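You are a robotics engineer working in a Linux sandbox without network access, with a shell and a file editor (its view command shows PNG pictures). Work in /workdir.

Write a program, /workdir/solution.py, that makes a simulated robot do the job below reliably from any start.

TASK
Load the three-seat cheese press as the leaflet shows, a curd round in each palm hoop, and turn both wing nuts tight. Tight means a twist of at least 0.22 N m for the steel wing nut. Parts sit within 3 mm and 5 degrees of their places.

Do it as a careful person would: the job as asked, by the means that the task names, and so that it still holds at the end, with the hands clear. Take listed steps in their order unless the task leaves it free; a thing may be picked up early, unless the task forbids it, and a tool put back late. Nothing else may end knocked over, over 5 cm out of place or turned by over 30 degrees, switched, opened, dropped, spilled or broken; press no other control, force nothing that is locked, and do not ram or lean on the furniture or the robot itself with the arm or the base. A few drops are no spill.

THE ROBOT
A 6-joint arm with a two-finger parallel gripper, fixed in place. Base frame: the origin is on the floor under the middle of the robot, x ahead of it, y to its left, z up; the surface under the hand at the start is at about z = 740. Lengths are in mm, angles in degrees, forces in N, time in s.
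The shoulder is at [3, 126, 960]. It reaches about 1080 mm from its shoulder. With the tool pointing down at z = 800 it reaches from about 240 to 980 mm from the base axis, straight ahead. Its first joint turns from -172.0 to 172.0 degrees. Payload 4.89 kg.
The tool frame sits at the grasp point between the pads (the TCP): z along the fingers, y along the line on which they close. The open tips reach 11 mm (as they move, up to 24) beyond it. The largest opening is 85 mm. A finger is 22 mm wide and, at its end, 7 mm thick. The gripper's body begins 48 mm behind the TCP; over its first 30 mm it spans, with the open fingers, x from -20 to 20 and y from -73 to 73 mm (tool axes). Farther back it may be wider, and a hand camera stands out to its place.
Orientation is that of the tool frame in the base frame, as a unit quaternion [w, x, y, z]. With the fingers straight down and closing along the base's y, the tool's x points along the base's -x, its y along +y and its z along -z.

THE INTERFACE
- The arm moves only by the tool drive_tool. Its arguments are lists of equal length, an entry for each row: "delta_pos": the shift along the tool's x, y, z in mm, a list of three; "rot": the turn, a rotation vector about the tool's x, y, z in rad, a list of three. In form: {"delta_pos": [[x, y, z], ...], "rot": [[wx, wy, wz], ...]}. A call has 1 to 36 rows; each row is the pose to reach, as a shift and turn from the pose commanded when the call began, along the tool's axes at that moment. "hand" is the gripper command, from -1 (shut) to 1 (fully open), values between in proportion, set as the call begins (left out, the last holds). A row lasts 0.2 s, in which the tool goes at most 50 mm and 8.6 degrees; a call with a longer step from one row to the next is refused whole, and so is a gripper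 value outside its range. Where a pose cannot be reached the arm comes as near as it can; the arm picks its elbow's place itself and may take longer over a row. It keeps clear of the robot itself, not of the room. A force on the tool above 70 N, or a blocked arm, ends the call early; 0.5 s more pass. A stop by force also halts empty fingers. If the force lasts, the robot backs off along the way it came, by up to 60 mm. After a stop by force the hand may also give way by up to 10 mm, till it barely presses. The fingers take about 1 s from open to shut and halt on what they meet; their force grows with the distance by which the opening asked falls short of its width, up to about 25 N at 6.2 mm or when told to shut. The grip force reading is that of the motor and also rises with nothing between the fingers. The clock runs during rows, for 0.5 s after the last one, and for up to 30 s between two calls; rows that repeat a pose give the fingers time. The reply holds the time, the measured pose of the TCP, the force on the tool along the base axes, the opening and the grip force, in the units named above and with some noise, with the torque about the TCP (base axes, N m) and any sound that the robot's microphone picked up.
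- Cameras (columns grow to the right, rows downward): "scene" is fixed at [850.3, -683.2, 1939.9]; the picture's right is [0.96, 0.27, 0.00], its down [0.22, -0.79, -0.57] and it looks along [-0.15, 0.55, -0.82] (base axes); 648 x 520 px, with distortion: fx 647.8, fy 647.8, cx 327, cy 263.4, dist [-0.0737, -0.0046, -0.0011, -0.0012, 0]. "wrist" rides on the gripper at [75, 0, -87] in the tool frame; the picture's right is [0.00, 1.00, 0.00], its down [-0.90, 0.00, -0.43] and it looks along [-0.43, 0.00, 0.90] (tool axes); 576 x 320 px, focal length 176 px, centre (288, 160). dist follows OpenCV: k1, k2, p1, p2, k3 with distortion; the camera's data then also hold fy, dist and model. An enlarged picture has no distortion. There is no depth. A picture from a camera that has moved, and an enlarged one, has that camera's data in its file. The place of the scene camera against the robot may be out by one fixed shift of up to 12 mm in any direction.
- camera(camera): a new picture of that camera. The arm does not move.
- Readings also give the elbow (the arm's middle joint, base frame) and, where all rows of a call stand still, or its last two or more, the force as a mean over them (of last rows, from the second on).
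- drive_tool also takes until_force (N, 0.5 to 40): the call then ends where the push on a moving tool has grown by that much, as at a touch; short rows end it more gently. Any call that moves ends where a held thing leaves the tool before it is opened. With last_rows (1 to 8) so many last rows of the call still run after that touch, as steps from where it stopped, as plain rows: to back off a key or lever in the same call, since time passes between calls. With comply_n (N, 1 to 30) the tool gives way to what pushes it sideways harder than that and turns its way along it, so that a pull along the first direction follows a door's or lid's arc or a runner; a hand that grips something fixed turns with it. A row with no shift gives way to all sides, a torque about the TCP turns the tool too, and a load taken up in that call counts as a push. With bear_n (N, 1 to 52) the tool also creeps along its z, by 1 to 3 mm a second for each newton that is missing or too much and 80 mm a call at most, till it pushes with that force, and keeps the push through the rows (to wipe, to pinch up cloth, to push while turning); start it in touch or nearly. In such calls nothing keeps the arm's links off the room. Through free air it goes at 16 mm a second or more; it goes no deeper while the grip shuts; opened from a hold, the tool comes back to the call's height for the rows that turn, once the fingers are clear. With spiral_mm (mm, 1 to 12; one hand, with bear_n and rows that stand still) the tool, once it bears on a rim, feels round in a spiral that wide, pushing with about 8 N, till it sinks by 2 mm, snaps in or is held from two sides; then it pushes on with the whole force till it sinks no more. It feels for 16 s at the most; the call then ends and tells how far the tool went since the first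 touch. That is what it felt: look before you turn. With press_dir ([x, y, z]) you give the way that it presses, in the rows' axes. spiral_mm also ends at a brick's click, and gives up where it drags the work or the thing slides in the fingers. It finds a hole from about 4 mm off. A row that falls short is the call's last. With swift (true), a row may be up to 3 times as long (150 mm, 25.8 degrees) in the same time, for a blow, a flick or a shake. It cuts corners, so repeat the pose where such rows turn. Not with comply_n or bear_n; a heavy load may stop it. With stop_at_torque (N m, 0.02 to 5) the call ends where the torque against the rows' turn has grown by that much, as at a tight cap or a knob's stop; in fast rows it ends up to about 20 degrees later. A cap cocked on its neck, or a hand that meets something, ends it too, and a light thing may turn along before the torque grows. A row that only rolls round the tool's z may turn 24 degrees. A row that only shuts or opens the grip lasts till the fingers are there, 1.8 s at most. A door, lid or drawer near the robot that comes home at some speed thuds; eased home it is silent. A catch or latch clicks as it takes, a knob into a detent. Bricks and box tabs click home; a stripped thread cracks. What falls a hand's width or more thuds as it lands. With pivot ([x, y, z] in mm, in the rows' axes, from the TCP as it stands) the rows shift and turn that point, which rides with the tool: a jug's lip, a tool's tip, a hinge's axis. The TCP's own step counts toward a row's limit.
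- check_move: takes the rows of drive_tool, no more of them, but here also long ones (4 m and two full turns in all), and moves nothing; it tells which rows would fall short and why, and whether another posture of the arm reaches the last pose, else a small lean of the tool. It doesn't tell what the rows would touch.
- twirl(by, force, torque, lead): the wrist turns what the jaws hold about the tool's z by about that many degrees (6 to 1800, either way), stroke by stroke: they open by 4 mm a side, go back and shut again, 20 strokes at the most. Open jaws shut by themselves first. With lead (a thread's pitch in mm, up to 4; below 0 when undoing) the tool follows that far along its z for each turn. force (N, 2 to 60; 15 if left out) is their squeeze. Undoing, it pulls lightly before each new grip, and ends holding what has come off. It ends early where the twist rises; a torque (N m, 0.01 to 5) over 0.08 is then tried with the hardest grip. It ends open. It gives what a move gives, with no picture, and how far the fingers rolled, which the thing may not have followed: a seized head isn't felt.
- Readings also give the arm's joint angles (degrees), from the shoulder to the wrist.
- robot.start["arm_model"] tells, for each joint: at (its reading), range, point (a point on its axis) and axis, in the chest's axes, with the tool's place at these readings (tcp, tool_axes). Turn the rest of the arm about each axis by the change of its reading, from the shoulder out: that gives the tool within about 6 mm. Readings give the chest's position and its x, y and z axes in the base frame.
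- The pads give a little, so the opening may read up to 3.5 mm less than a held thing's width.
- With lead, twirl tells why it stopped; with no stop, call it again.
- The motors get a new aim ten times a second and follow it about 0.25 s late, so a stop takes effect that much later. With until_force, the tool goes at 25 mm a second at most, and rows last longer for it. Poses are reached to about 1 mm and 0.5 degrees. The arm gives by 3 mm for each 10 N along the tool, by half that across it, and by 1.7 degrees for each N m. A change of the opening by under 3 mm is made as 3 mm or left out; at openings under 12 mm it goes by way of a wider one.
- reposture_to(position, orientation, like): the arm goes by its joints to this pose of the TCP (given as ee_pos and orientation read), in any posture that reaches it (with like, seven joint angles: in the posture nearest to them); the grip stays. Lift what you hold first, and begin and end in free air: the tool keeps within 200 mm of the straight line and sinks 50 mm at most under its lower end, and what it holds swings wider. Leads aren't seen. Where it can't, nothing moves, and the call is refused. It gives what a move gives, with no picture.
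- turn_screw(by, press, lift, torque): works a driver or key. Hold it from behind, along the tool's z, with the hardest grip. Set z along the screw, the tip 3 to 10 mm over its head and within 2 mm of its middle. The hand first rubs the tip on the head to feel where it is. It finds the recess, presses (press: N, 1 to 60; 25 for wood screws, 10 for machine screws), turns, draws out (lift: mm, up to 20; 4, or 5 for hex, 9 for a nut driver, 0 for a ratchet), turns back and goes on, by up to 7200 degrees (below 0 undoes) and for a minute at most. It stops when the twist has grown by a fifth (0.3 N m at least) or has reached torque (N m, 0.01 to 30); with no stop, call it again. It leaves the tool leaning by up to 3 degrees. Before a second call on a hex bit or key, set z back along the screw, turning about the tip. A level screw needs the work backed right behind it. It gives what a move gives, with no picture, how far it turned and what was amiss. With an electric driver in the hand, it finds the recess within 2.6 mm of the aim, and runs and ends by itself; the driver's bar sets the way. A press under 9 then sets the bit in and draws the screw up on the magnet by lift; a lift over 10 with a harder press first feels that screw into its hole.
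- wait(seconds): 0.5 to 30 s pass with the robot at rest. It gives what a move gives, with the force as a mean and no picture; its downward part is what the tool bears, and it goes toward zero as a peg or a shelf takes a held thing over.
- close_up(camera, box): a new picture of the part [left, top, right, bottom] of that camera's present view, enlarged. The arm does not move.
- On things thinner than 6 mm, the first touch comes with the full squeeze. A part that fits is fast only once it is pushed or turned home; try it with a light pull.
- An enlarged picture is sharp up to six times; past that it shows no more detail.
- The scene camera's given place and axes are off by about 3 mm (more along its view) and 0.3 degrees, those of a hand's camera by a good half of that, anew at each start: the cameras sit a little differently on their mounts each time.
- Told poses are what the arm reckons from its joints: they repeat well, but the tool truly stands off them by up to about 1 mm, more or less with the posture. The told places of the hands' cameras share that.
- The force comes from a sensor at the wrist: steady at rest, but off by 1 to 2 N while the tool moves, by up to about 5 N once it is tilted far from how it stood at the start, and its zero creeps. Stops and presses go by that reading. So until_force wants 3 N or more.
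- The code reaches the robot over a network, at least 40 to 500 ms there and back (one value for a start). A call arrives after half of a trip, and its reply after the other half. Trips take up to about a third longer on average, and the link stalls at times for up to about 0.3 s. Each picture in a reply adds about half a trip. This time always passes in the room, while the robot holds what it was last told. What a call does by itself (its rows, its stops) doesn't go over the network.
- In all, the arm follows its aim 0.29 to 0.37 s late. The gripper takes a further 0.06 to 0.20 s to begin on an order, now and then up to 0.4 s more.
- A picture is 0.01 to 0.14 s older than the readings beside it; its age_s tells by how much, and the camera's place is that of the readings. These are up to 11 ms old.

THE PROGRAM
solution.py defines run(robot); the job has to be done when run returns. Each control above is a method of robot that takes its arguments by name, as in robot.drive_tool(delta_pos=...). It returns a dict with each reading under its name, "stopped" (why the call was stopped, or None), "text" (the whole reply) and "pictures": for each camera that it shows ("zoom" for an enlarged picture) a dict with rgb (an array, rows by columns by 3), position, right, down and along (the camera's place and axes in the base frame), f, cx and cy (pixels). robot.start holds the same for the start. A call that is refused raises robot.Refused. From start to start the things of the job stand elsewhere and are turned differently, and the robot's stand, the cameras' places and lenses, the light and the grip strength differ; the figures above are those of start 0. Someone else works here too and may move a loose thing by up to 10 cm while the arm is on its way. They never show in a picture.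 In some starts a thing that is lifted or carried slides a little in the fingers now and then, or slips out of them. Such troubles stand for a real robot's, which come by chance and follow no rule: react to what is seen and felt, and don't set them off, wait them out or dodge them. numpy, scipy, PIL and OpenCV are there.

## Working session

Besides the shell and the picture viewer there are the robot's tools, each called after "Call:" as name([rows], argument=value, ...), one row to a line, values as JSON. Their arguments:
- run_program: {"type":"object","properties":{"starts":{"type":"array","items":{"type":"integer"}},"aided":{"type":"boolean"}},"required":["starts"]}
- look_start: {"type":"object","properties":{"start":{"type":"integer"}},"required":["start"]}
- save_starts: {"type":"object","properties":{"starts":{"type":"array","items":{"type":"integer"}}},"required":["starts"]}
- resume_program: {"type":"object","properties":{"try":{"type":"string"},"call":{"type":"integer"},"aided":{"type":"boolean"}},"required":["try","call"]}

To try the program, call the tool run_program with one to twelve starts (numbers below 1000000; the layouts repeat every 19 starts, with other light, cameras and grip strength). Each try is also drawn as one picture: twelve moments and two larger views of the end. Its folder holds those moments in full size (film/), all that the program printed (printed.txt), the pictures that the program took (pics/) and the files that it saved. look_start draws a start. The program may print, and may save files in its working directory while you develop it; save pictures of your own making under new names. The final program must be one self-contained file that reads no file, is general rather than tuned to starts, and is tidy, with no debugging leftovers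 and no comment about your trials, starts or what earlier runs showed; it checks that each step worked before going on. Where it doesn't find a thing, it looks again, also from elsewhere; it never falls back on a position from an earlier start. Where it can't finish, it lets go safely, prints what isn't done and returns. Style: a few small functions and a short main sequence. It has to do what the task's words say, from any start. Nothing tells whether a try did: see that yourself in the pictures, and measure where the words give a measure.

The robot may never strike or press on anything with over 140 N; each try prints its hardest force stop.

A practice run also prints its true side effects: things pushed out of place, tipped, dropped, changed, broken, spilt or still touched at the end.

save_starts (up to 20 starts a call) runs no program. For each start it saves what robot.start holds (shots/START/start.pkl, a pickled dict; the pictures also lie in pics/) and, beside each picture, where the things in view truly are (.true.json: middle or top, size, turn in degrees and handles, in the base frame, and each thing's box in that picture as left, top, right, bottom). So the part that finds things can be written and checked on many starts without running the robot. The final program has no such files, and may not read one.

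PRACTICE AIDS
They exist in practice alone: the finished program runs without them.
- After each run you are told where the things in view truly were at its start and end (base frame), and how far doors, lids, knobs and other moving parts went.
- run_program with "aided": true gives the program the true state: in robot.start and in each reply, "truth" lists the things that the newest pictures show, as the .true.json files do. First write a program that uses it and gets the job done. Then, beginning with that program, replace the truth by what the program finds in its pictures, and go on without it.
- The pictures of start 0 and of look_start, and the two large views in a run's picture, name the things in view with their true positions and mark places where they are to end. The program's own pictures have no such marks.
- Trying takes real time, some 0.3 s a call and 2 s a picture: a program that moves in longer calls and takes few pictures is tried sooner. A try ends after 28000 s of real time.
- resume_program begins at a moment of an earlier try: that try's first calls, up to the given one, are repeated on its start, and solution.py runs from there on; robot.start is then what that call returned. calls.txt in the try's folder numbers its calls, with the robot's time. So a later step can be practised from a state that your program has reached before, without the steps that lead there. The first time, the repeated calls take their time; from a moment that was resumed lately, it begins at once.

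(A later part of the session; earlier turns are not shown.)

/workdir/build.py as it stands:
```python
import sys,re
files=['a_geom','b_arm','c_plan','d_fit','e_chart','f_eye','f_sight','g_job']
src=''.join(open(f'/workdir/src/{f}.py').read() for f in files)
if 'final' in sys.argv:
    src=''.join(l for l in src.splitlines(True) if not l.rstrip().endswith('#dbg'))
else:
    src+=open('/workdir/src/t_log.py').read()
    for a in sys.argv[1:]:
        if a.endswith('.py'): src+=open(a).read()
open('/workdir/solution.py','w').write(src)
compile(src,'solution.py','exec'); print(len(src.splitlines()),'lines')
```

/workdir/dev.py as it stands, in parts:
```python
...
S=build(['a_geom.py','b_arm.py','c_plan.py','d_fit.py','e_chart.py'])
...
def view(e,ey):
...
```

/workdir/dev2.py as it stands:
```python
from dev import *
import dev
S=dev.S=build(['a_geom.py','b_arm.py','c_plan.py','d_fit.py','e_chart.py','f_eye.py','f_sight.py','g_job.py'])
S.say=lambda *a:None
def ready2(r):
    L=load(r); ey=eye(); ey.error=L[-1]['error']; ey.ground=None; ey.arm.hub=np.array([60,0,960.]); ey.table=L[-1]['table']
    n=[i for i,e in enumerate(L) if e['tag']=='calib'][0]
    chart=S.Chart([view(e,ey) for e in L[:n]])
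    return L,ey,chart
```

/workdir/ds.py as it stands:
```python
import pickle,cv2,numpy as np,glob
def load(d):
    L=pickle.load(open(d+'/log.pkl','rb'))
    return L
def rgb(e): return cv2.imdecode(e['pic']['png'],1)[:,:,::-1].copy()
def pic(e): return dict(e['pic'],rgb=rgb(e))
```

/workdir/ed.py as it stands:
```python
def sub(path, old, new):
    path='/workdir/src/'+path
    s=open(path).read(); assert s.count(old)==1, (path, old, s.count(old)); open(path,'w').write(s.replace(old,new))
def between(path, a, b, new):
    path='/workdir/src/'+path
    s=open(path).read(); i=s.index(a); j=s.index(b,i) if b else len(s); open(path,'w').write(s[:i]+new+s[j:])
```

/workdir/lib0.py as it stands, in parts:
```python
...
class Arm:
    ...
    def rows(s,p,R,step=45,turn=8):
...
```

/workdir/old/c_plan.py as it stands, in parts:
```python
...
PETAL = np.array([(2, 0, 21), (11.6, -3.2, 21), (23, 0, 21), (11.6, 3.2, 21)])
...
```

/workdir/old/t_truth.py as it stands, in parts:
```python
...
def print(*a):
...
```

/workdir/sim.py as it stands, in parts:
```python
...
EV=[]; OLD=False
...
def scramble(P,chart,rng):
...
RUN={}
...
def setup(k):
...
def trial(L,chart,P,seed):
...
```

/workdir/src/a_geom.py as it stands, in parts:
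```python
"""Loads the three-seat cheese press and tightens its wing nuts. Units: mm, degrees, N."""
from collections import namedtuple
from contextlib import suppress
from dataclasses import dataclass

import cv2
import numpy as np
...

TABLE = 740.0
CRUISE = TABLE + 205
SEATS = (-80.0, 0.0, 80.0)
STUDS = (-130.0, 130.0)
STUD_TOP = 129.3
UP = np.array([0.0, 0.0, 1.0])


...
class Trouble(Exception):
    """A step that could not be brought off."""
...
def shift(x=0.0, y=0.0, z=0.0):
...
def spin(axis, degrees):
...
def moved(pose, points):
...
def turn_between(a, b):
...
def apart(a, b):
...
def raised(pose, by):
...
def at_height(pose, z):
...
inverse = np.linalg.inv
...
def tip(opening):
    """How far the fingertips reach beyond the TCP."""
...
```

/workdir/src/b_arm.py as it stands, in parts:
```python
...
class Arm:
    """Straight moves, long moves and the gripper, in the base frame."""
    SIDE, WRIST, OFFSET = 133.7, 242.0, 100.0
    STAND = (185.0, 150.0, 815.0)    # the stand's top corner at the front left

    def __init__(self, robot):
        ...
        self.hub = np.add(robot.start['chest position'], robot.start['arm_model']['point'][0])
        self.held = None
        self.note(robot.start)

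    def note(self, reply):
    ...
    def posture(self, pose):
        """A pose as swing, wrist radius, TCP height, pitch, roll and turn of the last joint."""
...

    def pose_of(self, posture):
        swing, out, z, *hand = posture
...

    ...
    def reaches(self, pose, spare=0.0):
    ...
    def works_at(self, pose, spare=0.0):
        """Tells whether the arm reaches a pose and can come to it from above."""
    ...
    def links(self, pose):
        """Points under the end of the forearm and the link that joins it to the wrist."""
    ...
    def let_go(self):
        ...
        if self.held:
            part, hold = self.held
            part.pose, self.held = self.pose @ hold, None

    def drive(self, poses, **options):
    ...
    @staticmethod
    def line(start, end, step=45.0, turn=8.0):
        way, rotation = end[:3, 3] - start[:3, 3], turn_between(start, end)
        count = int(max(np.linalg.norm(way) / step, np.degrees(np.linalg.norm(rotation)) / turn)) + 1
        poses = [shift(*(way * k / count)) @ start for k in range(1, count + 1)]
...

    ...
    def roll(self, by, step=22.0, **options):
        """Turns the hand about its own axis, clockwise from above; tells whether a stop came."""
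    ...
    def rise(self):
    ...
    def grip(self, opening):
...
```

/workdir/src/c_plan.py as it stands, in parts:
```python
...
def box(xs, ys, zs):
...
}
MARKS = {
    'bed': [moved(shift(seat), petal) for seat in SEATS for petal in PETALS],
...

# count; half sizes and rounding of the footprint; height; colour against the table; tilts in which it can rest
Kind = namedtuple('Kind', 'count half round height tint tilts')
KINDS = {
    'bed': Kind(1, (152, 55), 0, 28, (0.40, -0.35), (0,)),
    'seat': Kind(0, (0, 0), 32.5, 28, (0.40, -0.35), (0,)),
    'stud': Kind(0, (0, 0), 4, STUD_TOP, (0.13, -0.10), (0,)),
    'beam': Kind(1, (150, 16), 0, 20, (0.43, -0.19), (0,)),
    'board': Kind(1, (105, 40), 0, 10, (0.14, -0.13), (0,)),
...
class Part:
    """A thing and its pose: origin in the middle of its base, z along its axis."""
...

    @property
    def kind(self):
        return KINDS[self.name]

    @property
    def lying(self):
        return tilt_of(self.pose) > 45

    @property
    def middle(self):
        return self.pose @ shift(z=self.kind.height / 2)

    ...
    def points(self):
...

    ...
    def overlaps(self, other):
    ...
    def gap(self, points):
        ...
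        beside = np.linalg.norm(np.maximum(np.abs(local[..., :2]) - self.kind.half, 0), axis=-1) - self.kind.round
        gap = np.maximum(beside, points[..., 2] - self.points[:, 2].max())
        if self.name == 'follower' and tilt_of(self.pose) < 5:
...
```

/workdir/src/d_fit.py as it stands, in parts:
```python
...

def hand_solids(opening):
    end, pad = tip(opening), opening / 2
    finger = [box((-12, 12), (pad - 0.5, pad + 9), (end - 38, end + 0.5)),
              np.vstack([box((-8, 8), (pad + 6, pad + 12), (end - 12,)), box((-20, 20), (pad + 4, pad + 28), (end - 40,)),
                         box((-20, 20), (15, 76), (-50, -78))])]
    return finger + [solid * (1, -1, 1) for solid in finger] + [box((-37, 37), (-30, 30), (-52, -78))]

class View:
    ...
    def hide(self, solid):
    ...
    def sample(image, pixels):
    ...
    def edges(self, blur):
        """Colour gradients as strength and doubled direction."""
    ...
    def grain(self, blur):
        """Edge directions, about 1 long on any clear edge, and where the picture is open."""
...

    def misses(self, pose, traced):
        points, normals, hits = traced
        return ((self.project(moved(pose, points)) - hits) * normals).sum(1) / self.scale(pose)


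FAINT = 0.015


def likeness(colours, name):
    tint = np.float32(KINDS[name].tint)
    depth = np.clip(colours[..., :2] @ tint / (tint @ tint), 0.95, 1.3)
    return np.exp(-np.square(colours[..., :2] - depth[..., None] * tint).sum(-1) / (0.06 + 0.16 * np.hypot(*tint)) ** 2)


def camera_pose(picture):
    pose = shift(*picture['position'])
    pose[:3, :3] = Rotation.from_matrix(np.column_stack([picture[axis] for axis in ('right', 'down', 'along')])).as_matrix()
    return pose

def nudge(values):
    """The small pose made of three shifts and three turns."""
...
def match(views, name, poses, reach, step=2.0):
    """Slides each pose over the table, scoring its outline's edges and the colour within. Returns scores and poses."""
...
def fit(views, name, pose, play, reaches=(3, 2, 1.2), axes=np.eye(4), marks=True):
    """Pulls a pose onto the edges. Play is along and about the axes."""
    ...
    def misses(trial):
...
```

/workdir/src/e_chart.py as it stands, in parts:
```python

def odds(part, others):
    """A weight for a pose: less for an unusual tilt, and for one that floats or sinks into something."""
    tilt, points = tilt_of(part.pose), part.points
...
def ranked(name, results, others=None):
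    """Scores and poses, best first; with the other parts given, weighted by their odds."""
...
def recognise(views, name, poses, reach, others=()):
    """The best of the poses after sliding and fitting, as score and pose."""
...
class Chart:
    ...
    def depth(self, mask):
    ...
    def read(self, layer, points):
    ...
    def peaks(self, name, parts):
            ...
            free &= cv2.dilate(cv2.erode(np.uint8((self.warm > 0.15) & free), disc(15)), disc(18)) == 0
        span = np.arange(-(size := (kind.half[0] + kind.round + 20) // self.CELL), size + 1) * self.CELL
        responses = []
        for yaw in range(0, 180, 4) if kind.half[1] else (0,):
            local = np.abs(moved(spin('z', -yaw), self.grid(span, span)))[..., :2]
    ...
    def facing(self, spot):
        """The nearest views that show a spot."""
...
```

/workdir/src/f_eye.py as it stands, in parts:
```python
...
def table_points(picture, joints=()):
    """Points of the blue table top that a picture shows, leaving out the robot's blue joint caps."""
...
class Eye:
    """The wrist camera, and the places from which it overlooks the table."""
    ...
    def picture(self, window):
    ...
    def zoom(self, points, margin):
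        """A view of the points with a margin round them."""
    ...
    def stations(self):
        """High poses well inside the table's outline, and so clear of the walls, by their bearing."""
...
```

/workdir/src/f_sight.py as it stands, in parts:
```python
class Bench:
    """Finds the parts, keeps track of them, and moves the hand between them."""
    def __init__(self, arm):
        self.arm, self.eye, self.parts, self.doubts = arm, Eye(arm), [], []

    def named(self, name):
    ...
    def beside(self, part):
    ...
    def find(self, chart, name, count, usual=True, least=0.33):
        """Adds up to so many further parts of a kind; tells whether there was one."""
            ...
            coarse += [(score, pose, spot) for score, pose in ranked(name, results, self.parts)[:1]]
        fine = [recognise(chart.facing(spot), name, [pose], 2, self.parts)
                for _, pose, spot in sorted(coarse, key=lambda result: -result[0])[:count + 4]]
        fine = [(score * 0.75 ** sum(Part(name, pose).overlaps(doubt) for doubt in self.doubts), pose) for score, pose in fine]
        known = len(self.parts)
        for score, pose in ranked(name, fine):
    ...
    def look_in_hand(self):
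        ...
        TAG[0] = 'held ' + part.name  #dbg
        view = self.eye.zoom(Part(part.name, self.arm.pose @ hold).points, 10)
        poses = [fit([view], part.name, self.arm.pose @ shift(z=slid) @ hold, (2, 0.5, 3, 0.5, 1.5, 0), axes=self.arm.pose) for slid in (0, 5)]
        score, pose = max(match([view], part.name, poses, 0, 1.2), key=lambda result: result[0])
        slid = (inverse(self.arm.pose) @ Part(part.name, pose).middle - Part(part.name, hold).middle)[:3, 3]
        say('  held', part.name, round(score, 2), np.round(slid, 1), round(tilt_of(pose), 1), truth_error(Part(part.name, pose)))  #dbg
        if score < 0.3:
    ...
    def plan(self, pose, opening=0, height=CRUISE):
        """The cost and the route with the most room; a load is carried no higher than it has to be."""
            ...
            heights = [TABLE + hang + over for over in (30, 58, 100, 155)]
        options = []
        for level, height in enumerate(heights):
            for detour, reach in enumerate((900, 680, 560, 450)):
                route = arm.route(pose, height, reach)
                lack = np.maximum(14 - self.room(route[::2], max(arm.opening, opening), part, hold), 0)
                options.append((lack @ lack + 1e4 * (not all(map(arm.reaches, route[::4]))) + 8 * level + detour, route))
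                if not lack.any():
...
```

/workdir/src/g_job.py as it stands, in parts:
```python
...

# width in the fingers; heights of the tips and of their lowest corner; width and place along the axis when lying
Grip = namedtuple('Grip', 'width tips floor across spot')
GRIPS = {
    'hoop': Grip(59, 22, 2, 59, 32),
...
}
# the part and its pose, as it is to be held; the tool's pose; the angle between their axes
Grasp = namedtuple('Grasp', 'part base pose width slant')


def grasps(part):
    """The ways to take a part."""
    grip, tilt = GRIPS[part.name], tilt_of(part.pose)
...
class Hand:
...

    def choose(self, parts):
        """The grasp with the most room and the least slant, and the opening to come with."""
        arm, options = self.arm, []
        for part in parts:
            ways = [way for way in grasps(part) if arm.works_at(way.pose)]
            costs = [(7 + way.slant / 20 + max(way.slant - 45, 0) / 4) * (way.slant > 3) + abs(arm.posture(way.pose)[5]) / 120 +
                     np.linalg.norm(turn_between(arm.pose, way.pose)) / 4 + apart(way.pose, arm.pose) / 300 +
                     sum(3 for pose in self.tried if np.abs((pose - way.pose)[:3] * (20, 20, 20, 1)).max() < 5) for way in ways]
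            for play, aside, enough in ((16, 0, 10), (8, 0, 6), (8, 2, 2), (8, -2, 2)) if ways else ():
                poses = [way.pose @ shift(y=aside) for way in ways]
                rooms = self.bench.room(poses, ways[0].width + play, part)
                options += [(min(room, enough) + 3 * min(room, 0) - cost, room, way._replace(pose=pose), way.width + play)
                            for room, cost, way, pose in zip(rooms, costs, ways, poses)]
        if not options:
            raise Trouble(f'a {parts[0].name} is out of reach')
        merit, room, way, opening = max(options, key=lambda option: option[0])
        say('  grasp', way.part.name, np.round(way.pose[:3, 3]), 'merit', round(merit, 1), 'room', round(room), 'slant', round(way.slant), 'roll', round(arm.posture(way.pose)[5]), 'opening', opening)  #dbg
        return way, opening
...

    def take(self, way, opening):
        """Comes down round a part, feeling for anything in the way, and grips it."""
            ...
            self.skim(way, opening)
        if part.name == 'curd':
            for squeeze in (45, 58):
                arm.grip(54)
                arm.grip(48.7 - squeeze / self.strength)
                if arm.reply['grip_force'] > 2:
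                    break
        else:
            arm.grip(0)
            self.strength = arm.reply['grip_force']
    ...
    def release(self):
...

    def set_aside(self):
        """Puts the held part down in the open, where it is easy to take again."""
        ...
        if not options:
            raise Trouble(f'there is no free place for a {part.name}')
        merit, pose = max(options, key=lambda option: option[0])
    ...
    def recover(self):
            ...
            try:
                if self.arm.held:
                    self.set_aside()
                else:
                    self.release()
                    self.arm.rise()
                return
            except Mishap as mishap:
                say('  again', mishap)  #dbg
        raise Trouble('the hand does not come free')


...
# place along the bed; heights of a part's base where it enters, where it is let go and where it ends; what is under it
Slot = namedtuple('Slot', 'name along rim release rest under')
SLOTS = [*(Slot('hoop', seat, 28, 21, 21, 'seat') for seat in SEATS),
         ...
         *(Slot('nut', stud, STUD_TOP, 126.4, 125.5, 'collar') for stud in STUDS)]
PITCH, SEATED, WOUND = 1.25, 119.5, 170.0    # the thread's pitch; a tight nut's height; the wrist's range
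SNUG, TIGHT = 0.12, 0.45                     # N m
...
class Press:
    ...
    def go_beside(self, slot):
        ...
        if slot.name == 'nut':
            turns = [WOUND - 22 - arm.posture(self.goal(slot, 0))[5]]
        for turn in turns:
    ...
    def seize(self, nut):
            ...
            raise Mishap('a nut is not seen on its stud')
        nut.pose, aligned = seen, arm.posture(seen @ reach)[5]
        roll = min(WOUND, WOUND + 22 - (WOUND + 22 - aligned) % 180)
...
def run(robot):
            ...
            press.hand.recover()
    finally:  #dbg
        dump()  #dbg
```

```bash
cd /workdir && python - <<'EOF'
from ed import *
sub('g_job.py',"""            try:
                if self.arm.held:
                    self.set_aside()
                else:
                    self.release()
                    self.arm.rise()
                return
            except Mishap as mishap:
                say('  again', mishap)  #dbg
""","""            with suppress(Mishap):
                if self.arm.held:
                    self.set_aside()
                else:
                    self.release()
                    self.arm.rise()
                return
""")
sub('g_job.py',"""    finally:  #dbg
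        dump()  #dbg""","""    finally:  #dbg
        dump()  #dbg""")
EOF
python build.py final; for f in src/[a-g]*.py; do awk -v f=$f 'length>120 && !/#dbg/ {print f":"FNR": "$0}' $f; done | cut -c5-
```

```text
1348 lines
b_arm.py:39:         """The least and the greatest wrist radius; on the left, the robot's body keeps the upper arm from leaning back."""
b_arm.py:43:         near, far, forearm = np.sqrt(np.maximum(np.square([185, 806, 392]) - np.square([rise, rise, rise - 425 * np.cos(back)]), 0))
b_arm.py:61:         return moved(joint, np.vstack([box((-40, 0, 40), np.arange(-185, 61, 35), (-48,)), box((-80, -120), (-165, -130, -95), (-35,))]))
b_arm.py:125:         rows += self.line(rows[-1], route[-1], step) + self.line(route[-1], route[-1]) + self.line(route[-1], pose, step)
c_plan.py:25: PETALS = [moved(spin('z', turn), [(2, 0, 21), (11.6, -3.2, 21), (23, 0, 21), (11.6, 3.2, 21)]) for turn in range(0, 360, 60)]
c_plan.py:72:         turns = range(0, 360, 45 if tilt < 45 else 15) if tilt % 180 else range(0, 180, 10) if KINDS[name].half[0] else (0,)
c_plan.py:110:         """Distance of points from the upright prism that holds the part, allowing for a follower's knob and the bed's studs."""
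c_plan.py:128:     body = [(x, y, z) for x, z in ((-20, -48), (20, -48), (-25, -80), (25, -80)) for y in np.linspace(-1, 1, 9) * (63 + opening / 8)]
d_fit.py:7:               np.vstack([box((-8, 8), (pad + 6, pad + 12), (end - 12,)), box((-20, 20), (pad + 4, pad + 28), (end - 40,)),
d_fit.py:75:         """Points of a shape that should show as edges, in its own frame; their normals in the picture; how many are outer ones."""
d_fit.py:115:         across = edges[..., 1] * (normals[:, :1] ** 2 - normals[:, 1:] ** 2) + edges[..., 2] * 2 * normals.prod(1)[:, None]
d_fit.py:117:         peak = (strength >= np.roll(strength, 1, 1)) & (strength >= np.roll(strength, -1, 1)) & (across > 0.6 * edges[..., 0])
d_fit.py:144:     pose[:3, :3] = Rotation.from_matrix(np.column_stack([picture[axis] for axis in ('right', 'down', 'along')])).as_matrix()
d_fit.py:166:             edges += (grain[..., 0] @ (normals[:, 0] ** 2 - normals[:, 1] ** 2) + grain[..., 1] @ (2 * normals.prod(1))) / len(points)
d_fit.py:195:         return np.concatenate([view.misses(frame @ nudge(trial) @ local, traced) for view, traced in zip(views, traces)])
e_chart.py:42:             weight = (view.sample(view.open, pixels) > 0.99) * np.exp(-np.square((self.cells[..., :2] - spot) / 100).sum(2))
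e_chart.py:84:         """The pose of the leaflet's foot, a straight edge of the largest thing in the mask; None if there is no such edge."""
e_chart.py:123:             out = (local - kind.half).max(2) if kind.half[1] else np.linalg.norm(local, axis=2) - kind.round - kind.half[0] / 2
e_chart.py:125:             responses.append(cv2.filter2D(np.float32(heat * free), -1, np.float32(inner / inner.sum() - 0.7 * outer / outer.sum())))
f_eye.py:28:         self.table = cv2.convexHull(np.vstack([table_points(start['pictures']['scene'], joints), table_points(self.lens)]))
f_eye.py:43:         pixels, size = local[:, :2] * scale + (self.lens['cx'], self.lens['cy']), np.array(self.lens['rgb'].shape[1::-1])
f_eye.py:62:             gaps = [(min((abs(swing - done) for done in views), default=spacing), swing, pose) for swing, pose in self.stations()]
f_eye.py:63:             options = [(abs(gap - spacing) / 4 + abs(swing - now) / 10, swing, pose) for gap, swing, pose in gaps if gap > spacing / 2]
f_sight.py:51:         fine = [(score * 0.75 ** sum(Part(name, pose).overlaps(doubt) for doubt in self.doubts), pose) for score, pose in fine]
f_sight.py:84:         there = score > 0.4 and not any(Part(part.name, pose).overlaps(other) for other in others if other.name == part.name)
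f_sight.py:101:         for part in ([] if reach else loaded) + ([Part(self.arm.held[0].name, self.arm.pose @ self.arm.held[1])] if self.arm.held else []):
f_sight.py:104:             _, pose = ranked('bed', match([view], 'bed', [pose @ spin('z', turn) for turn in np.arange(-30, 31, 1.5)], reach, 3))[0]
f_sight.py:132:         poses = [fit([view], part.name, self.arm.pose @ shift(z=slid) @ hold, (2, 0.5, 3, 0.5, 1.5, 0), axes=self.arm.pose) for slid in (0, 5)]
f_sight.py:146:         score, seen = match([view], name, [fit([view], name, seen, (2, 2, 0, 0, 0, 10 * (name == 'nut')), (2, 1.2))], 0, 1.2)[0]
f_sight.py:159:         gaps += [part.gap(links) for part in self.parts] + [np.maximum(self.chart.gap(links), links[..., 2] - TABLE - 190)]
f_sight.py:174:                 options.append((lack @ lack + 1e4 * (not all(map(arm.reaches, route[::4]))) + 8 * level + detour, route))
f_sight.py:189:         merits = np.minimum(self.room(options, opening or self.arm.opening), 15) + 1e3 * np.array([*map(self.arm.reaches, options)])
g_job.py:51:             costs = [(7 + way.slant / 20 + max(way.slant - 45, 0) / 4) * (way.slant > 3) + abs(arm.posture(way.pose)[5]) / 120 +
g_job.py:53:                      sum(3 for pose in self.tried if np.abs((pose - way.pose)[:3] * (20, 20, 20, 1)).max() < 5) for way in ways]
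g_job.py:57:                 options += [(min(room, enough) + 3 * min(room, 0) - cost, room, way._replace(pose=pose), way.width + play)
g_job.py:88:         self.bench.travel(at_height(way.pose, max(top + 14, way.pose[2, 3] + 45)), opening, max(arm.pose[2, 3], top + 14))
g_job.py:138:         clear = np.min([other.gap(spots) for other in bench.beside(part)] + [bench.chart.read(bench.chart.bare, spots) - 45], 0)
g_job.py:145:                 rooms = np.minimum(*(bench.room([frame @ pose for frame in frames], arm.opening + 16, part) for pose in (rest, again)))
g_job.py:146:                 options += [(merits[k] + 5 * min(room, 15) - np.linalg.norm(turn_between(arm.pose, frame @ rest)) * 4, frame @ rest)
g_job.py:210:                     lack = max(10 - min(bench.room([goal], arm.opening + 16, part)[0], bench.room([gate], arm.opening, part, hold)[0]), 0)
g_job.py:304:         bench.travel(over @ spin('z', arm.posture(over)[5] - np.clip(arm.posture(arm.pose)[5], -WOUND, WOUND)), 34, over[2, 3])
g_job.py:321:         return self.arm.roll(self.arm.posture(self.arm.pose)[5] + WOUND, 5 if near else 15, stop_at_torque=SNUG) and near
g_job.py:385:         print(f'Stopped: {trouble}. Not done:', *(f'{slot.name},' for slot in SLOTS if slot not in press.filled), 'tightening')
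```

```bash
cd /workdir && cp -r src old/src_v7 && python - <<'EOF'
from ed import *
import re,glob
# ---- header
sub('a_geom.py','"""Loads the three-seat cheese press and tightens its wing nuts. Units: mm, degrees, N."""',
'''"""Loads the three-seat cheese press and tightens its wing nuts. Units: mm, degrees, N, N m.

The wrist camera surveys the table, and the parts are found by fitting their outlines to its pictures.
They go on in the leaflet's order: hoops, curds, followers, beam, collars, nuts. Each is looked at before
it is taken and after it is let go, and lowered by feel. The nuts are tightened by the twist at the wrist.
"""''')
sub('a_geom.py','''TABLE = 740.0
CRUISE = TABLE + 205
SEATS = (-80.0, 0.0, 80.0)
STUDS = (-130.0, 130.0)
STUD_TOP = 129.3
UP = np.array([0.0, 0.0, 1.0])
''','''TABLE = 740.0
CRUISE = TABLE + 205          # a height of the TCP that clears the loaded press
SEATS = (-80.0, 0.0, 80.0)    # along the bed, from its middle
STUDS = (-130.0, 130.0)
STUD_TOP = 129.3              # above the table
''')
# ---- arm
sub('b_arm.py','''    SIDE, WRIST, OFFSET = 133.7, 242.0, 100.0
    STAND = (185.0, 150.0, 815.0)    # the stand's top corner at the front left
''','''    SIDE, WRIST, OFFSET = 133.7, 242.0, 100.0    # the wrist's distance from the arm's plane, the TCP and the forearm
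    STAND = (185.0, 150.0, 815.0)                # the stand's top corner at the front left
''')
sub('b_arm.py','''        self.held = None
        self.note(robot.start)''','''        self.held = None    # the part in the fingers and its pose in the tool frame
        self.note(robot.start)''')
sub('b_arm.py','''    def pose_of(self, posture):''','''    def winding(self, pose=None):
        """The last joint's turn at a pose, or else the present one."""
        return self.posture(self.pose if pose is None else pose)[5]

    def pose_of(self, posture):''')
sub('b_arm.py','''"""The least and the greatest wrist radius; on the left, the robot's body keeps the upper arm from leaning back."""''',
'''"""The least and greatest wrist radius; on the left, the robot's body keeps the upper arm from leaning back."""''')
sub('b_arm.py','''        near, far, forearm = np.sqrt(np.maximum(np.square([185, 806, 392]) - np.square([rise, rise, rise - 425 * np.cos(back)]), 0))
''','''        spans, rises = (185, 806, 392), (rise, rise, rise - 425 * np.cos(back))
        near, far, forearm = np.sqrt(np.maximum(np.square(spans) - np.square(rises), 0))
''')
sub('b_arm.py','''        return moved(joint, np.vstack([box((-40, 0, 40), np.arange(-185, 61, 35), (-48,)), box((-80, -120), (-165, -130, -95), (-35,))]))
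''','''        link, forearm = box((-40, 0, 40), range(-185, 61, 35), (-48,)), box((-80, -120), (-165, -130, -95), (-35,))
        return moved(joint, np.vstack([link, forearm]))

    def carried(self):
        """The held part, where it now is."""
        part, hold = self.held
        return Part(part.name, self.pose @ hold)
''')
sub('b_arm.py','''            part, hold = self.held
            part.pose, self.held = self.pose @ hold, None
''','''            self.held[0].pose = self.carried().pose
            self.held = None
''')
sub('b_arm.py','''        rows += self.line(rows[-1], route[-1], step) + self.line(route[-1], route[-1]) + self.line(route[-1], pose, step)
''','''        rows += self.line(rows[-1], route[-1], step) + route[-1:] + self.line(route[-1], pose, step)
''')
sub('b_arm.py','''    def line(start, end, step=45.0, turn=8.0):
''','''    def line(start, end, step=45.0, turn=8.0):
        """Poses along a straight line, at most a step and a turn apart."""
''')
# ---- parts
sub('c_plan.py','''PETALS = [moved(spin('z', turn), [(2, 0, 21), (11.6, -3.2, 21), (23, 0, 21), (11.6, 3.2, 21)]) for turn in range(0, 360, 60)]
SOLIDS = {''','''PETAL = [(2, 0, 21), (11.6, -3.2, 21), (23, 0, 21), (11.6, 3.2, 21)]
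PETALS = [moved(spin('z', turn), PETAL) for turn in range(0, 360, 60)]
# the convex pieces of each shape; seat and stud are details of the bed, and face is the top of a curd
SOLIDS = {''')
sub('c_plan.py','''MARKS = {''','''# further edges that show from above
MARKS = {''')
sub('c_plan.py','''
# count; half sizes and rounding of the footprint; height; colour against the table; tilts in which it can rest
Kind = namedtuple('Kind', 'count half round height tint tilts')
KINDS''','''

class Kind(NamedTuple):
    count: int
    half: tuple      # half sizes of the footprint, before it is rounded out
    round: float
    height: float
    tint: tuple      # colour against the table, as log ratios of red and blue to green
    tilts: tuple     # those in which it can rest, the usual one first

    @property
    def oblong(self):
        return self.half[0] > 0

    @property
    def slab(self):
        return self.half[1] > 0


KINDS''')
sub('a_geom.py','''from collections import namedtuple
from contextlib import suppress
from dataclasses import dataclass
''','''from contextlib import suppress
from dataclasses import dataclass
from typing import NamedTuple
''')
sub('c_plan.py','''        turns = range(0, 360, 45 if tilt < 45 else 15) if tilt % 180 else range(0, 180, 10) if KINDS[name].half[0] else (0,)
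        poses += [raised(spin('z', yaw) @ pose, level) for level in levels for yaw in (turns if yaws is None else yaws)]
''','''        if yaws is not None:
            turns = yaws
        elif tilt % 180:
            turns = range(0, 360, 45 if tilt < 45 else 15)
        else:
            turns = range(0, 180, 10) if KINDS[name].oblong else (0,)
        poses += [raised(spin('z', turn) @ pose, level) for level in levels for turn in turns]
''')
sub('c_plan.py','''"""Distance of points from the upright prism that holds the part, allowing for a follower's knob and the bed's studs."""''',
'''"""Distance of points from the upright prism round the part; a follower has its knob, the bed its studs."""''')
sub('c_plan.py','''    @property
    def shell(self):''','''    @property
    def top(self):
        return self.points[:, 2].max()

    @property
    def bottom(self):
        return self.points[:, 2].min()

    @property
    def shell(self):''')
sub('c_plan.py','''    body = [(x, y, z) for x, z in ((-20, -48), (20, -48), (-25, -80), (25, -80)) for y in np.linspace(-1, 1, 9) * (63 + opening / 8)]
''','''    body = [(x, y, z) for x, z in ((-20, -48), (20, -48), (-25, -80), (25, -80))
            for y in np.linspace(-1, 1, 9) * (63 + opening / 8)]
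''')
# ---- fitting
sub('d_fit.py','''def hand_solids(opening):
    end, pad = tip(opening), opening / 2
    finger = [box((-12, 12), (pad - 0.5, pad + 9), (end - 38, end + 0.5)),
              np.vstack([box((-8, 8), (pad + 6, pad + 12), (end - 12,)), box((-20, 20), (pad + 4, pad + 28), (end - 40,)),
                         box((-20, 20), (15, 76), (-50, -78))])]
''','''FAINT = 0.015    # the weakest gradient that counts as an edge


def hand_solids(opening):
    """The convex pieces of the hand that block the wrist camera's view."""
    end, pad = tip(opening), opening / 2
    finger = [box((-12, 12), (pad - 0.5, pad + 9), (end - 38, end + 0.5)),
              np.vstack([box((-8, 8), (pad + 6, pad + 12), (end - 12,)),
                         box((-20, 20), (pad + 4, pad + 28), (end - 40,)),
                         box((-20, 20), (15, 76), (-50, -78))])]
''')
sub('d_fit.py','''FAINT = 0.015


def likeness(colours, name):
''','''def doubled(normals):
    """Cosine and sine of twice the angle of each normal."""
    return normals[:, 0] ** 2 - normals[:, 1] ** 2, 2 * normals.prod(1)


def likeness(colours, name):
    """From 0 to 1, how near colours are to that of a part."""
''')
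sub('d_fit.py','''    return np.exp(-np.square(colours[..., :2] - depth[..., None] * tint).sum(-1) / (0.06 + 0.16 * np.hypot(*tint)) ** 2)
''','''    spread = 0.06 + 0.16 * np.hypot(*tint)
    return np.exp(-np.square(colours[..., :2] - depth[..., None] * tint).sum(-1) / spread ** 2)
''')
sub('d_fit.py','''"""Points of a shape that should show as edges, in its own frame; their normals in the picture; how many are outer ones."""''',
'''"""A shape's edge points in its own frame, their normals in the picture, and how many are outer ones."""''')
sub('d_fit.py','''        across = edges[..., 1] * (normals[:, :1] ** 2 - normals[:, 1:] ** 2) + edges[..., 2] * 2 * normals.prod(1)[:, None]
''','''        cosine, sine = doubled(normals)
        across = edges[..., 1] * cosine[:, None] + edges[..., 2] * sine[:, None]
''')
sub('d_fit.py','''        peak = (strength >= np.roll(strength, 1, 1)) & (strength >= np.roll(strength, -1, 1)) & (across > 0.6 * edges[..., 0])
''','''        peak = (strength >= ndimage.maximum_filter1d(strength, 3, axis=1)) & (across > 0.6 * edges[..., 0])
''')
sub('d_fit.py','''    pose = shift(*picture['position'])
    pose[:3, :3] = Rotation.from_matrix(np.column_stack([picture[axis] for axis in ('right', 'down', 'along')])).as_matrix()
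''','''    pose, axes = shift(*picture['position']), np.column_stack([picture['right'], picture['down'], picture['along']])
    pose[:3, :3] = Rotation.from_matrix(axes).as_matrix()
''')
sub('d_fit.py','''            edges += (grain[..., 0] @ (normals[:, 0] ** 2 - normals[:, 1] ** 2) + grain[..., 1] @ (2 * normals.prod(1))) / len(points)
''','''            cosine, sine = doubled(normals)
            edges += (grain[..., 0] @ cosine + grain[..., 1] @ sine) / len(points)
''')
sub('d_fit.py','''        return np.concatenate([view.misses(frame @ nudge(trial) @ local, traced) for view, traced in zip(views, traces)])
''','''        placed = frame @ nudge(trial) @ local
        return np.concatenate([view.misses(placed, traced) for view, traced in zip(views, traces)])
''')
sub('d_fit.py','''    def misses(self, pose, traced):
''','''    def misses(self, pose, traced):
        """How far the traced points of a shape in this pose lie from their edges, in mm."""
''')
# ---- chart
sub('e_chart.py','''def odds(part, others):''','''
def odds(part, others):''')
sub('e_chart.py','''            weight = (view.sample(view.open, pixels) > 0.99) * np.exp(-np.square((self.cells[..., :2] - spot) / 100).sum(2))
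''','''            nearness = np.exp(-np.square((self.cells[..., :2] - spot) / 100).sum(2))
            weight = (view.sample(view.open, pixels) > 0.99) * nearness
''')
sub('e_chart.py','''"""The pose of the leaflet's foot, a straight edge of the largest thing in the mask; None if there is no such edge."""''',
'''"""The pose of the leaflet's foot, a straight edge of the largest thing in the mask, or None."""''')
sub('e_chart.py','''        span = np.arange(-(size := (kind.half[0] + kind.round + 20) // self.CELL), size + 1) * self.CELL
        responses = []
''','''        size = (kind.half[0] + kind.round + 20) // self.CELL
        span, radius, responses = np.arange(-size, size + 1) * self.CELL, kind.round + kind.half[0] / 2, []
''')
sub('e_chart.py','''np.linalg.norm(local, axis=2) - kind.round - kind.half[0] / 2''','''np.linalg.norm(local, axis=2) - radius''')
sub('e_chart.py','''            responses.append(cv2.filter2D(np.float32(heat * free), -1, np.float32(inner / inner.sum() - 0.7 * outer / outer.sum())))
''','''            kernel = np.float32(inner / inner.sum() - 0.7 * outer / outer.sum())
            responses.append(cv2.filter2D(np.float32(heat * free), -1, kernel))
''')
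# ---- eye
sub('f_eye.py','''        self.table = cv2.convexHull(np.vstack([table_points(start['pictures']['scene'], joints), table_points(self.lens)]))
''','''        seen = table_points(start['pictures']['scene'], joints), table_points(self.lens)
        self.table = cv2.convexHull(np.vstack(seen))
''')
sub('f_eye.py','''        pixels, size = local[:, :2] * scale + (self.lens['cx'], self.lens['cy']), np.array(self.lens['rgb'].shape[1::-1])
''','''        pixels = local[:, :2] * scale + (self.lens['cx'], self.lens['cy'])
        size = np.array(self.lens['rgb'].shape[1::-1])
''')
sub('f_eye.py','''            gaps = [(min((abs(swing - done) for done in views), default=spacing), swing, pose) for swing, pose in self.stations()]
            options = [(abs(gap - spacing) / 4 + abs(swing - now) / 10, swing, pose) for gap, swing, pose in gaps if gap > spacing / 2]
''','''            options = []
            for swing, pose in self.stations():
                gap = min((abs(swing - done) for done in views), default=spacing)
                if gap > spacing / 2:
                    options.append((abs(gap - spacing) / 4 + abs(swing - now) / 10, swing, pose))
''')
# ---- bench
sub('f_sight.py','''        self.arm, self.eye, self.parts, self.doubts = arm, Eye(arm), [], []
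''','''        self.arm, self.eye, self.chart, self.parts = arm, Eye(arm), None, []
        self.doubts = []    # places where a part was thought to be and was not
''')
sub('f_sight.py','''        fine = [recognise(chart.facing(spot), name, [pose], 2, self.parts)
                for _, pose, spot in sorted(coarse, key=lambda result: -result[0])[:count + 4]]
        fine = [(score * 0.75 ** sum(Part(name, pose).overlaps(doubt) for doubt in self.doubts), pose) for score, pose in fine]
''','''        fine = []
        for _, pose, spot in ranked(name, coarse)[:count + 4]:
            score, pose = recognise(chart.facing(spot), name, [pose], 2, self.parts)
            fine.append((score * 0.75 ** sum(map(Part(name, pose).overlaps, self.doubts)), pose))
''')
sub('f_sight.py','''        there = score > 0.4 and not any(Part(part.name, pose).overlaps(other) for other in others if other.name == part.name)
''','''        there = score > 0.4 and not any(map(Part(part.name, pose).overlaps, others))
''')
sub('f_sight.py','''        for part in ([] if reach else loaded) + ([Part(self.arm.held[0].name, self.arm.pose @ self.arm.held[1])] if self.arm.held else []):
            view.hide(part.points)
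        if reach:
            _, pose = ranked('bed', match([view], 'bed', [pose @ spin('z', turn) for turn in np.arange(-30, 31, 1.5)], reach, 3))[0]
''','''        if self.arm.held:
            view.hide(self.arm.carried().points)
        if reach:
            turned = [pose @ spin('z', turn) for turn in np.arange(-30, 31, 1.5)]
            _, pose = ranked('bed', match([view], 'bed', turned, reach, 3))[0]
        else:
            for part in loaded:
                view.hide(part.points)
''')
sub('f_sight.py','''        view = self.eye.zoom(Part(part.name, self.arm.pose @ hold).points, 10)
        poses = [fit([view], part.name, self.arm.pose @ shift(z=slid) @ hold, (2, 0.5, 3, 0.5, 1.5, 0), axes=self.arm.pose) for slid in (0, 5)]
        score, pose = max(match([view], part.name, poses, 0, 1.2), key=lambda result: result[0])
        slid = (inverse(self.arm.pose) @ Part(part.name, pose).middle - Part(part.name, hold).middle)[:3, 3]
''','''        view, tool, play = self.eye.zoom(self.arm.carried().points, 10), self.arm.pose, (2, 0.5, 3, 0.5, 1.5, 0)
        poses = [fit([view], part.name, tool @ shift(z=slid) @ hold, play, axes=tool) for slid in (0, 5)]
        score, pose = ranked(part.name, match([view], part.name, poses, 0, 1.2))[0]
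        slid = (inverse(tool) @ Part(part.name, pose).middle - Part(part.name, hold).middle)[:3, 3]
''')
sub('f_sight.py','''        score, seen = match([view], name, [fit([view], name, seen, (2, 2, 0, 0, 0, 10 * (name == 'nut')), (2, 1.2))], 0, 1.2)[0]
''','''        seen = fit([view], name, seen, (2, 2, 0, 0, 0, 10 * (name == 'nut')), (2, 1.2))
        score, _ = match([view], name, [seen], 0, 1.2)[0]
''')
sub('f_sight.py','''        gaps += [part.gap(links) for part in self.parts] + [np.maximum(self.chart.gap(links), links[..., 2] - TABLE - 190)]
''','''        gaps += [part.gap(links) for part in self.parts]
        gaps += [np.maximum(self.chart.gap(links), links[..., 2] - TABLE - 190)]
''')
sub('f_sight.py','''                options.append((lack @ lack + 1e4 * (not all(map(arm.reaches, route[::4]))) + 8 * level + detour, route))
''','''                beyond = not all(map(arm.reaches, route[::4]))
                options.append((lack @ lack + 1e4 * beyond + 8 * level + detour, route))
''')
sub('f_sight.py','''        merits = np.minimum(self.room(options, opening or self.arm.opening), 15) + 1e3 * np.array([*map(self.arm.reaches, options)])
''','''        reached = np.array([self.arm.reaches(option) for option in options])
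        merits = np.minimum(self.room(options, opening or self.arm.opening), 15) + 1e3 * reached
''')
# ---- job
sub('g_job.py','''# width in the fingers; heights of the tips and of their lowest corner; width and place along the axis when lying
Grip = namedtuple('Grip', 'width tips floor across spot')
GRIPS''','''class Grip(NamedTuple):
    width: float     # in the fingers
    tips: float      # height of the fingertips over the part's base
    floor: float     # least height of their lowest corner
    across: float    # width when the part lies on its side
    spot: float      # where along its axis it is taken then


class Grasp(NamedTuple):
    part: Part
    base: np.ndarray    # the part's pose, with the end that is to be uppermost
    pose: np.ndarray    # the tool's pose
    width: float
    slant: float        # the angle between their axes


GRIPS''')
sub('g_job.py','''# the part and its pose, as it is to be held; the tool's pose; the angle between their axes
Grasp = namedtuple('Grasp', 'part base pose width slant')
''','')
sub('g_job.py','''"""The ways to take a part."""''','''"""The ways to take a part. Hoops, curds and collars are alike at both ends."""''')
sub('g_job.py','''    def choose(self, parts):
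        """The grasp with the most room and the least slant, and the opening to come with."""
        arm, options = self.arm, []
        for part in parts:
            ways = [way for way in grasps(part) if arm.works_at(way.pose)]
            costs = [(7 + way.slant / 20 + max(way.slant - 45, 0) / 4) * (way.slant > 3) + abs(arm.posture(way.pose)[5]) / 120 +
                     np.linalg.norm(turn_between(arm.pose, way.pose)) / 4 + apart(way.pose, arm.pose) / 300 +
                     sum(3 for pose in self.tried if np.abs((pose - way.pose)[:3] * (20, 20, 20, 1)).max() < 5) for way in ways]
''','''    def cost(self, way):
        """What speaks against a grasp: its slant, the way there, and having been tried before."""
        arm = self.arm
        slant = (7 + way.slant / 20 + max(way.slant - 45, 0) / 4) * (way.slant > 3)
        travel = np.linalg.norm(turn_between(arm.pose, way.pose)) / 4 + apart(way.pose, arm.pose) / 300
        repeats = sum(np.abs((pose - way.pose)[:3] * (20, 20, 20, 1)).max() < 5 for pose in self.tried)
        return slant + travel + abs(arm.winding(way.pose)) / 120 + 3 * repeats

    def choose(self, parts):
        """The grasp with the most room for its cost, and the opening to come with."""
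        arm, options = self.arm, []
        for part in parts:
            ways = [way for way in grasps(part) if arm.works_at(way.pose)]
            costs = [self.cost(way) for way in ways]
''')
sub('g_job.py','''                poses = [way.pose @ shift(y=aside) for way in ways]
                rooms = self.bench.room(poses, ways[0].width + play, part)
                options += [(min(room, enough) + 3 * min(room, 0) - cost, room, way._replace(pose=pose), way.width + play)
                            for room, cost, way, pose in zip(rooms, costs, ways, poses)]
''','''                shifted = [way._replace(pose=way.pose @ shift(y=aside)) for way in ways]
                rooms = self.bench.room([way.pose for way in shifted], ways[0].width + play, part)
                options += [(min(room, enough) + 3 * min(room, 0) - cost, way, way.width + play)
                            for room, cost, way in zip(rooms, costs, shifted)]
''')
sub('g_job.py','''        merit, room, way, opening = max(options, key=lambda option: option[0])
''','''        _, way, opening = max(options, key=lambda option: option[0])
        merit, room = _, self.bench.room([way.pose], opening, way.part)[0]  #dbg
''')
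sub('g_job.py','''        self.bench.travel(at_height(way.pose, max(top + 14, way.pose[2, 3] + 45)), opening, max(arm.pose[2, 3], top + 14))
''','''        over = at_height(way.pose, max(top + 14, way.pose[2, 3] + 45))
        self.bench.travel(over, opening, max(arm.pose[2, 3], top + 14))
''')
sub('g_job.py','''        if part.name == 'curd':
            for squeeze in (45, 58):
                arm.grip(54)
                arm.grip(48.7 - squeeze / self.strength)
                if arm.reply['grip_force'] > 2:
                    break
        else:
''','''        if part.name == 'curd':
            self.pinch()
        else:
''')
sub('g_job.py','''    def take(self, way, opening):''','''    def pinch(self):
        """Closes on a curd just enough to hold it, by less the stronger the gripper is."""
        for squeeze in (45, 58):
            self.arm.grip(54)
            self.arm.grip(48.7 - squeeze / self.strength)
            if self.arm.reply['grip_force'] > 2:
                return

    def take(self, way, opening):''')
between('g_job.py','''    def set_aside(self):''','''        say('  aside\'''','''    def free_place(self):
        """The tool's pose that lays the held part in the open, where it is easy to take again."""
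        arm, bench, (part, hold), rest = self.arm, self.bench, self.arm.held, self.resting()
        again = min(grasps(Part(part.name, rest @ hold)), key=lambda way: way.slant).pose
        spots = box(*(np.arange(-360, 361, 30),) * 2, (0,)) + at_height(arm.pose @ hold, TABLE)[:3, 3]
        gaps = [other.gap(spots) for other in bench.beside(part)] + [bench.chart.read(bench.chart.bare, spots) - 45]
        merits = np.minimum(np.min(gaps, 0), 65) - np.linalg.norm(spots - arm.pose[:3, 3], axis=1) / 15
        options = []
        for k in np.argsort(-merits):
            for yaw in range(0, 360, 30):
                down, retake = (shift(*spots[k]) @ spin('z', yaw) @ pose for pose in (rest, again))
                if arm.works_at(down, 15) and arm.works_at(retake, 25):
                    room = min(*bench.room([down, retake], arm.opening + 16, part), 15)
                    options.append((merits[k] + 5 * room - 4 * np.linalg.norm(turn_between(arm.pose, down)), down))
            if len(options) > 150:
                break
        if not options:
            raise Trouble(f'there is no free place for a {part.name}')
        return max(options, key=lambda option: option[0])[1]

    def set_aside(self):
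        arm, bench, pose = self.arm, self.bench, self.free_place()
        hold, merit = arm.held[1], 0  #dbg
''')
sub('g_job.py','''# place along the bed; heights of a part's base where it enters, where it is let go and where it ends; what is under it
Slot = namedtuple('Slot', 'name along rim release rest under')
SLOTS''','''class Slot(NamedTuple):
    name: str
    along: float      # place along the bed
    rim: float        # height of the part's base where it enters,
    release: float    # where it is let go,
    rest: float       # and where it ends
    under: str        # what it is put on or in


SLOTS''')
sub('g_job.py','''PITCH, SEATED, WOUND = 1.25, 119.5, 170.0    # the thread's pitch; a tight nut's height; the wrist's range
SNUG, TIGHT = 0.12, 0.45                     # N m
CENTRED = 2.5                                # how far off a part may sit where no stud guides it
''','''CENTRED = 2.5               # how far off a part may sit where no stud guides it
PITCH = 1.25                # of the studs' thread
SEATED = 119.5              # height of a tight nut's base
WOUND = 170.0               # how far the last joint turns either way
SNUG, TIGHT = 0.12, 0.45    # twists; the second is twice what is asked, to allow for the sensor
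''')
sub('g_job.py','''                    lack = max(10 - min(bench.room([goal], arm.opening + 16, part)[0], bench.room([gate], arm.opening, part, hold)[0]), 0)
                    cost, route = bench.plan(gate)
                    options.append((cost + 3 * lack ** 2 + len(route) / 4, turn, gate))
''','''                    room = min(*bench.room([goal], arm.opening + 16, part), *bench.room([gate], arm.opening, part, hold))
                    cost, route = bench.plan(gate)
                    options.append((cost + 3 * max(10 - room, 0) ** 2 + len(route) / 4, turn, gate))
'''.replace("room = min(*bench.room([goal], arm.opening + 16, part), *bench.room([gate], arm.opening, part, hold))","room = min(*bench.room([goal], opening + 16, part), *bench.room([gate], opening, part, hold))"))
sub('g_job.py','''        turns, options = (0, 180), []
''','''        turns, opening, options = (0, 180), arm.opening, []
''')
sub('g_job.py','''        bench.travel(over @ spin('z', arm.posture(over)[5] - np.clip(arm.posture(arm.pose)[5], -WOUND, WOUND)), 34, over[2, 3])
''','''        bench.travel(over @ spin('z', arm.winding(over) - np.clip(arm.winding(), -WOUND, WOUND)), 34, over[2, 3])
''')
sub('g_job.py','''        print(f'Stopped: {trouble}. Not done:', *(f'{slot.name},' for slot in SLOTS if slot not in press.filled), 'tightening')
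''','''        undone = [slot.name for slot in SLOTS if slot not in press.filled] + ['tightening']
        print(f'Stopped: {trouble}. Not done:', ', '.join(undone))
''')
for f in glob.glob('src/[b-g]*.py'):
    s=open(f).read()
    s=re.sub(r'(?<!self)\.half\[1\]','.slab',s) if not f.endswith('c_plan.py') else s
    if not f.endswith('c_plan.py'):
        s=s.replace('kind.half[0] +','kind.HALF0 +').replace('kind.half[0] /','kind.HALF0 /').replace('.half[0]','.oblong').replace('HALF0','half[0]')
    s=s.replace('self.arm.posture(self.arm.pose)[5]','self.arm.winding()').replace('arm.posture(arm.pose)[5]','arm.winding()')
    s=s.replace('arm.posture(self.goal(slot, 0))[5]','arm.winding(self.goal(slot, 0))').replace('arm.posture(seen @ reach)[5]','arm.winding(seen @ reach)')
    s=re.sub(r'\b(part|other|support|held|hold\))\.points\[:, 2\]\.max\(\)',r'\1.top',s)
    s=re.sub(r'\b(part|other|support|held|hold\))\.points\[:, 2\]\.min\(\)',r'\1.bottom',s)
    s=s.replace('points[..., 2] - self.points[:, 2].max()','points[..., 2] - self.top')
    open(f,'w').write(s)
EOF
python build.py final; grep -n "UP\b\|half\[\|posture(.*\[5\]\|points\[:, 2\]" solution.py | cut -c1-150; awk 'length>120 {print FNR": "$0}' solution.py; cat tmp/s0.txt tmp/s1.txt | grep -v "\[\]$\|none" | cut -c1-250; cat tmp/s0.txt tmp/s1.txt | wc -l
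```

```text
1463 lines
120:        return self.posture(self.pose if pose is None else pose)[5]
305:        return self.half[0] > 0
309:        return self.half[1] > 0
368:        return self.points[:, 2].max()
372:        return self.points[:, 2].min()
644:    borne = points[:, 2].min() < TABLE + 3 or gap < 3
758:        size = (kind.half[0] + kind.round + 20) // self.CELL
759:        span, radius, responses = np.arange(-size, size + 1) * self.CELL, kind.round + kind.half[0] / 2, []
1 4 [('grasp', 'beam', -8, 10, [649.0, 425.0]), ('route', 'beam', -8, 4, 10, False), ('route', 'beam', -11, 3, 25, True)]
7
```

```bash
cd /workdir && cat > t29.py <<'EOF'
import sys,os,hashlib
import dev
if sys.argv[1]=='old':
    def build(files):
        import types; m=types.ModuleType('sol'); sys.modules['sol']=m
        exec(compile(''.join(open('old/src_v7/'+f).read() for f in files),'sol','exec'),m.__dict__); return m
    dev.build=build
from sim import *
L,ey,chart=ready2('runs/032_start32')
b=S.Bench.__new__(S.Bench); b.parts=[]; b.doubts=[]
for name,kind in S.KINDS.items():
    if kind.count: b.find(chart,name,kind.count)
builtins.print([(p.name,np.round(p.pose[:3,3],2).tolist()) for p in b.parts])
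L,chart,P=setup(3); out=[]
S.say=lambda *a: out.append(str(a[:3]) if 'aside' not in a[0] else str(a[:4]))
trial(L,chart,P,103); builtins.print(len(out),hashlib.md5(''.join(out).encode()).hexdigest(),EV)
EOF
export OMP_NUM_THREADS=1 OPENBLAS_NUM_THREADS=1; python t29.py old > tmp/o.txt 2>&1; python t29.py new > tmp/n.txt 2>&1; cmp tmp/o.txt tmp/n.txt && echo same; tail -n 3 tmp/n.txt | cut -c1-300; cat tmp/s0.txt tmp/s1.txt | grep -v "\[\]$\|none" | cut -c1-250; cat tmp/s0.txt tmp/s1.txt | wc -l
```

```text
same
[('bed', [414.64, -222.48, 740.0]), ('beam', [602.87, -170.09, 740.0]), ('board', [522.69, 54.92, 740.0]), ('follower', [434.72, -642.11, 740.0]), ('follower', [636.14, -584.72, 740.0]), ('follower', [696.51, -498.27, 740.0]), ('hoop', [677.18, -321.62, 740.0]), ('hoop', [410.66, -399.3, 740.0]), ('
116 7c082262356b553f55aa81512ada1bd8 []
1 4 [('grasp', 'beam', -8, 10, [649.0, 425.0]), ('route', 'beam', -8, 4, 10, False), ('route', 'beam', -11, 3, 25, True)]
1 6 [('grasp', 'beam', -8, 10, [646.0, 427.0]), ('route', 'beam', -8, 16, 22, False)]
13
```

```bash
cd /workdir && cat > t30.py <<'EOF'
from sim import *
k,seed=int(sys.argv[1]),int(sys.argv[2])
L,chart,P=setup(k)
Q=scramble(P,chart,np.random.default_rng(seed*100+k))
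im=np.uint8(np.clip(np.dstack([chart.warm*300+80]*3),0,255)); im[chart.clear<=0]=im[chart.clear<=0]*np.array([.6,.6,1.0])+np.array([0,0,0])
px=lambda p:np.int32((np.atleast_2d(p)[:,:2]-chart.low)/3)[:,::-1].copy()
for p in P: cv2.polylines(im,[cv2.convexHull(px(p.points))],True,(255,150,0),1)
for p in Q: cv2.polylines(im,[cv2.convexHull(px(p.points))],True,(0,255,0),1)
if chart.leaflet is not None: cv2.polylines(im,[px(S.moved(chart.leaflet,[(0,-200,0),(0,200,0)]))],False,(0,255,255),1)
cv2.imwrite('tmp/m.png',cv2.resize(im[::-1,::-1][100:-100,60:-60],None,fx=1.6,fy=1.6)); builtins.print(chart.leaflet is None,RUN[k])
EOF
python t30.py 1 4
```

```text
True runs/030_start20
```

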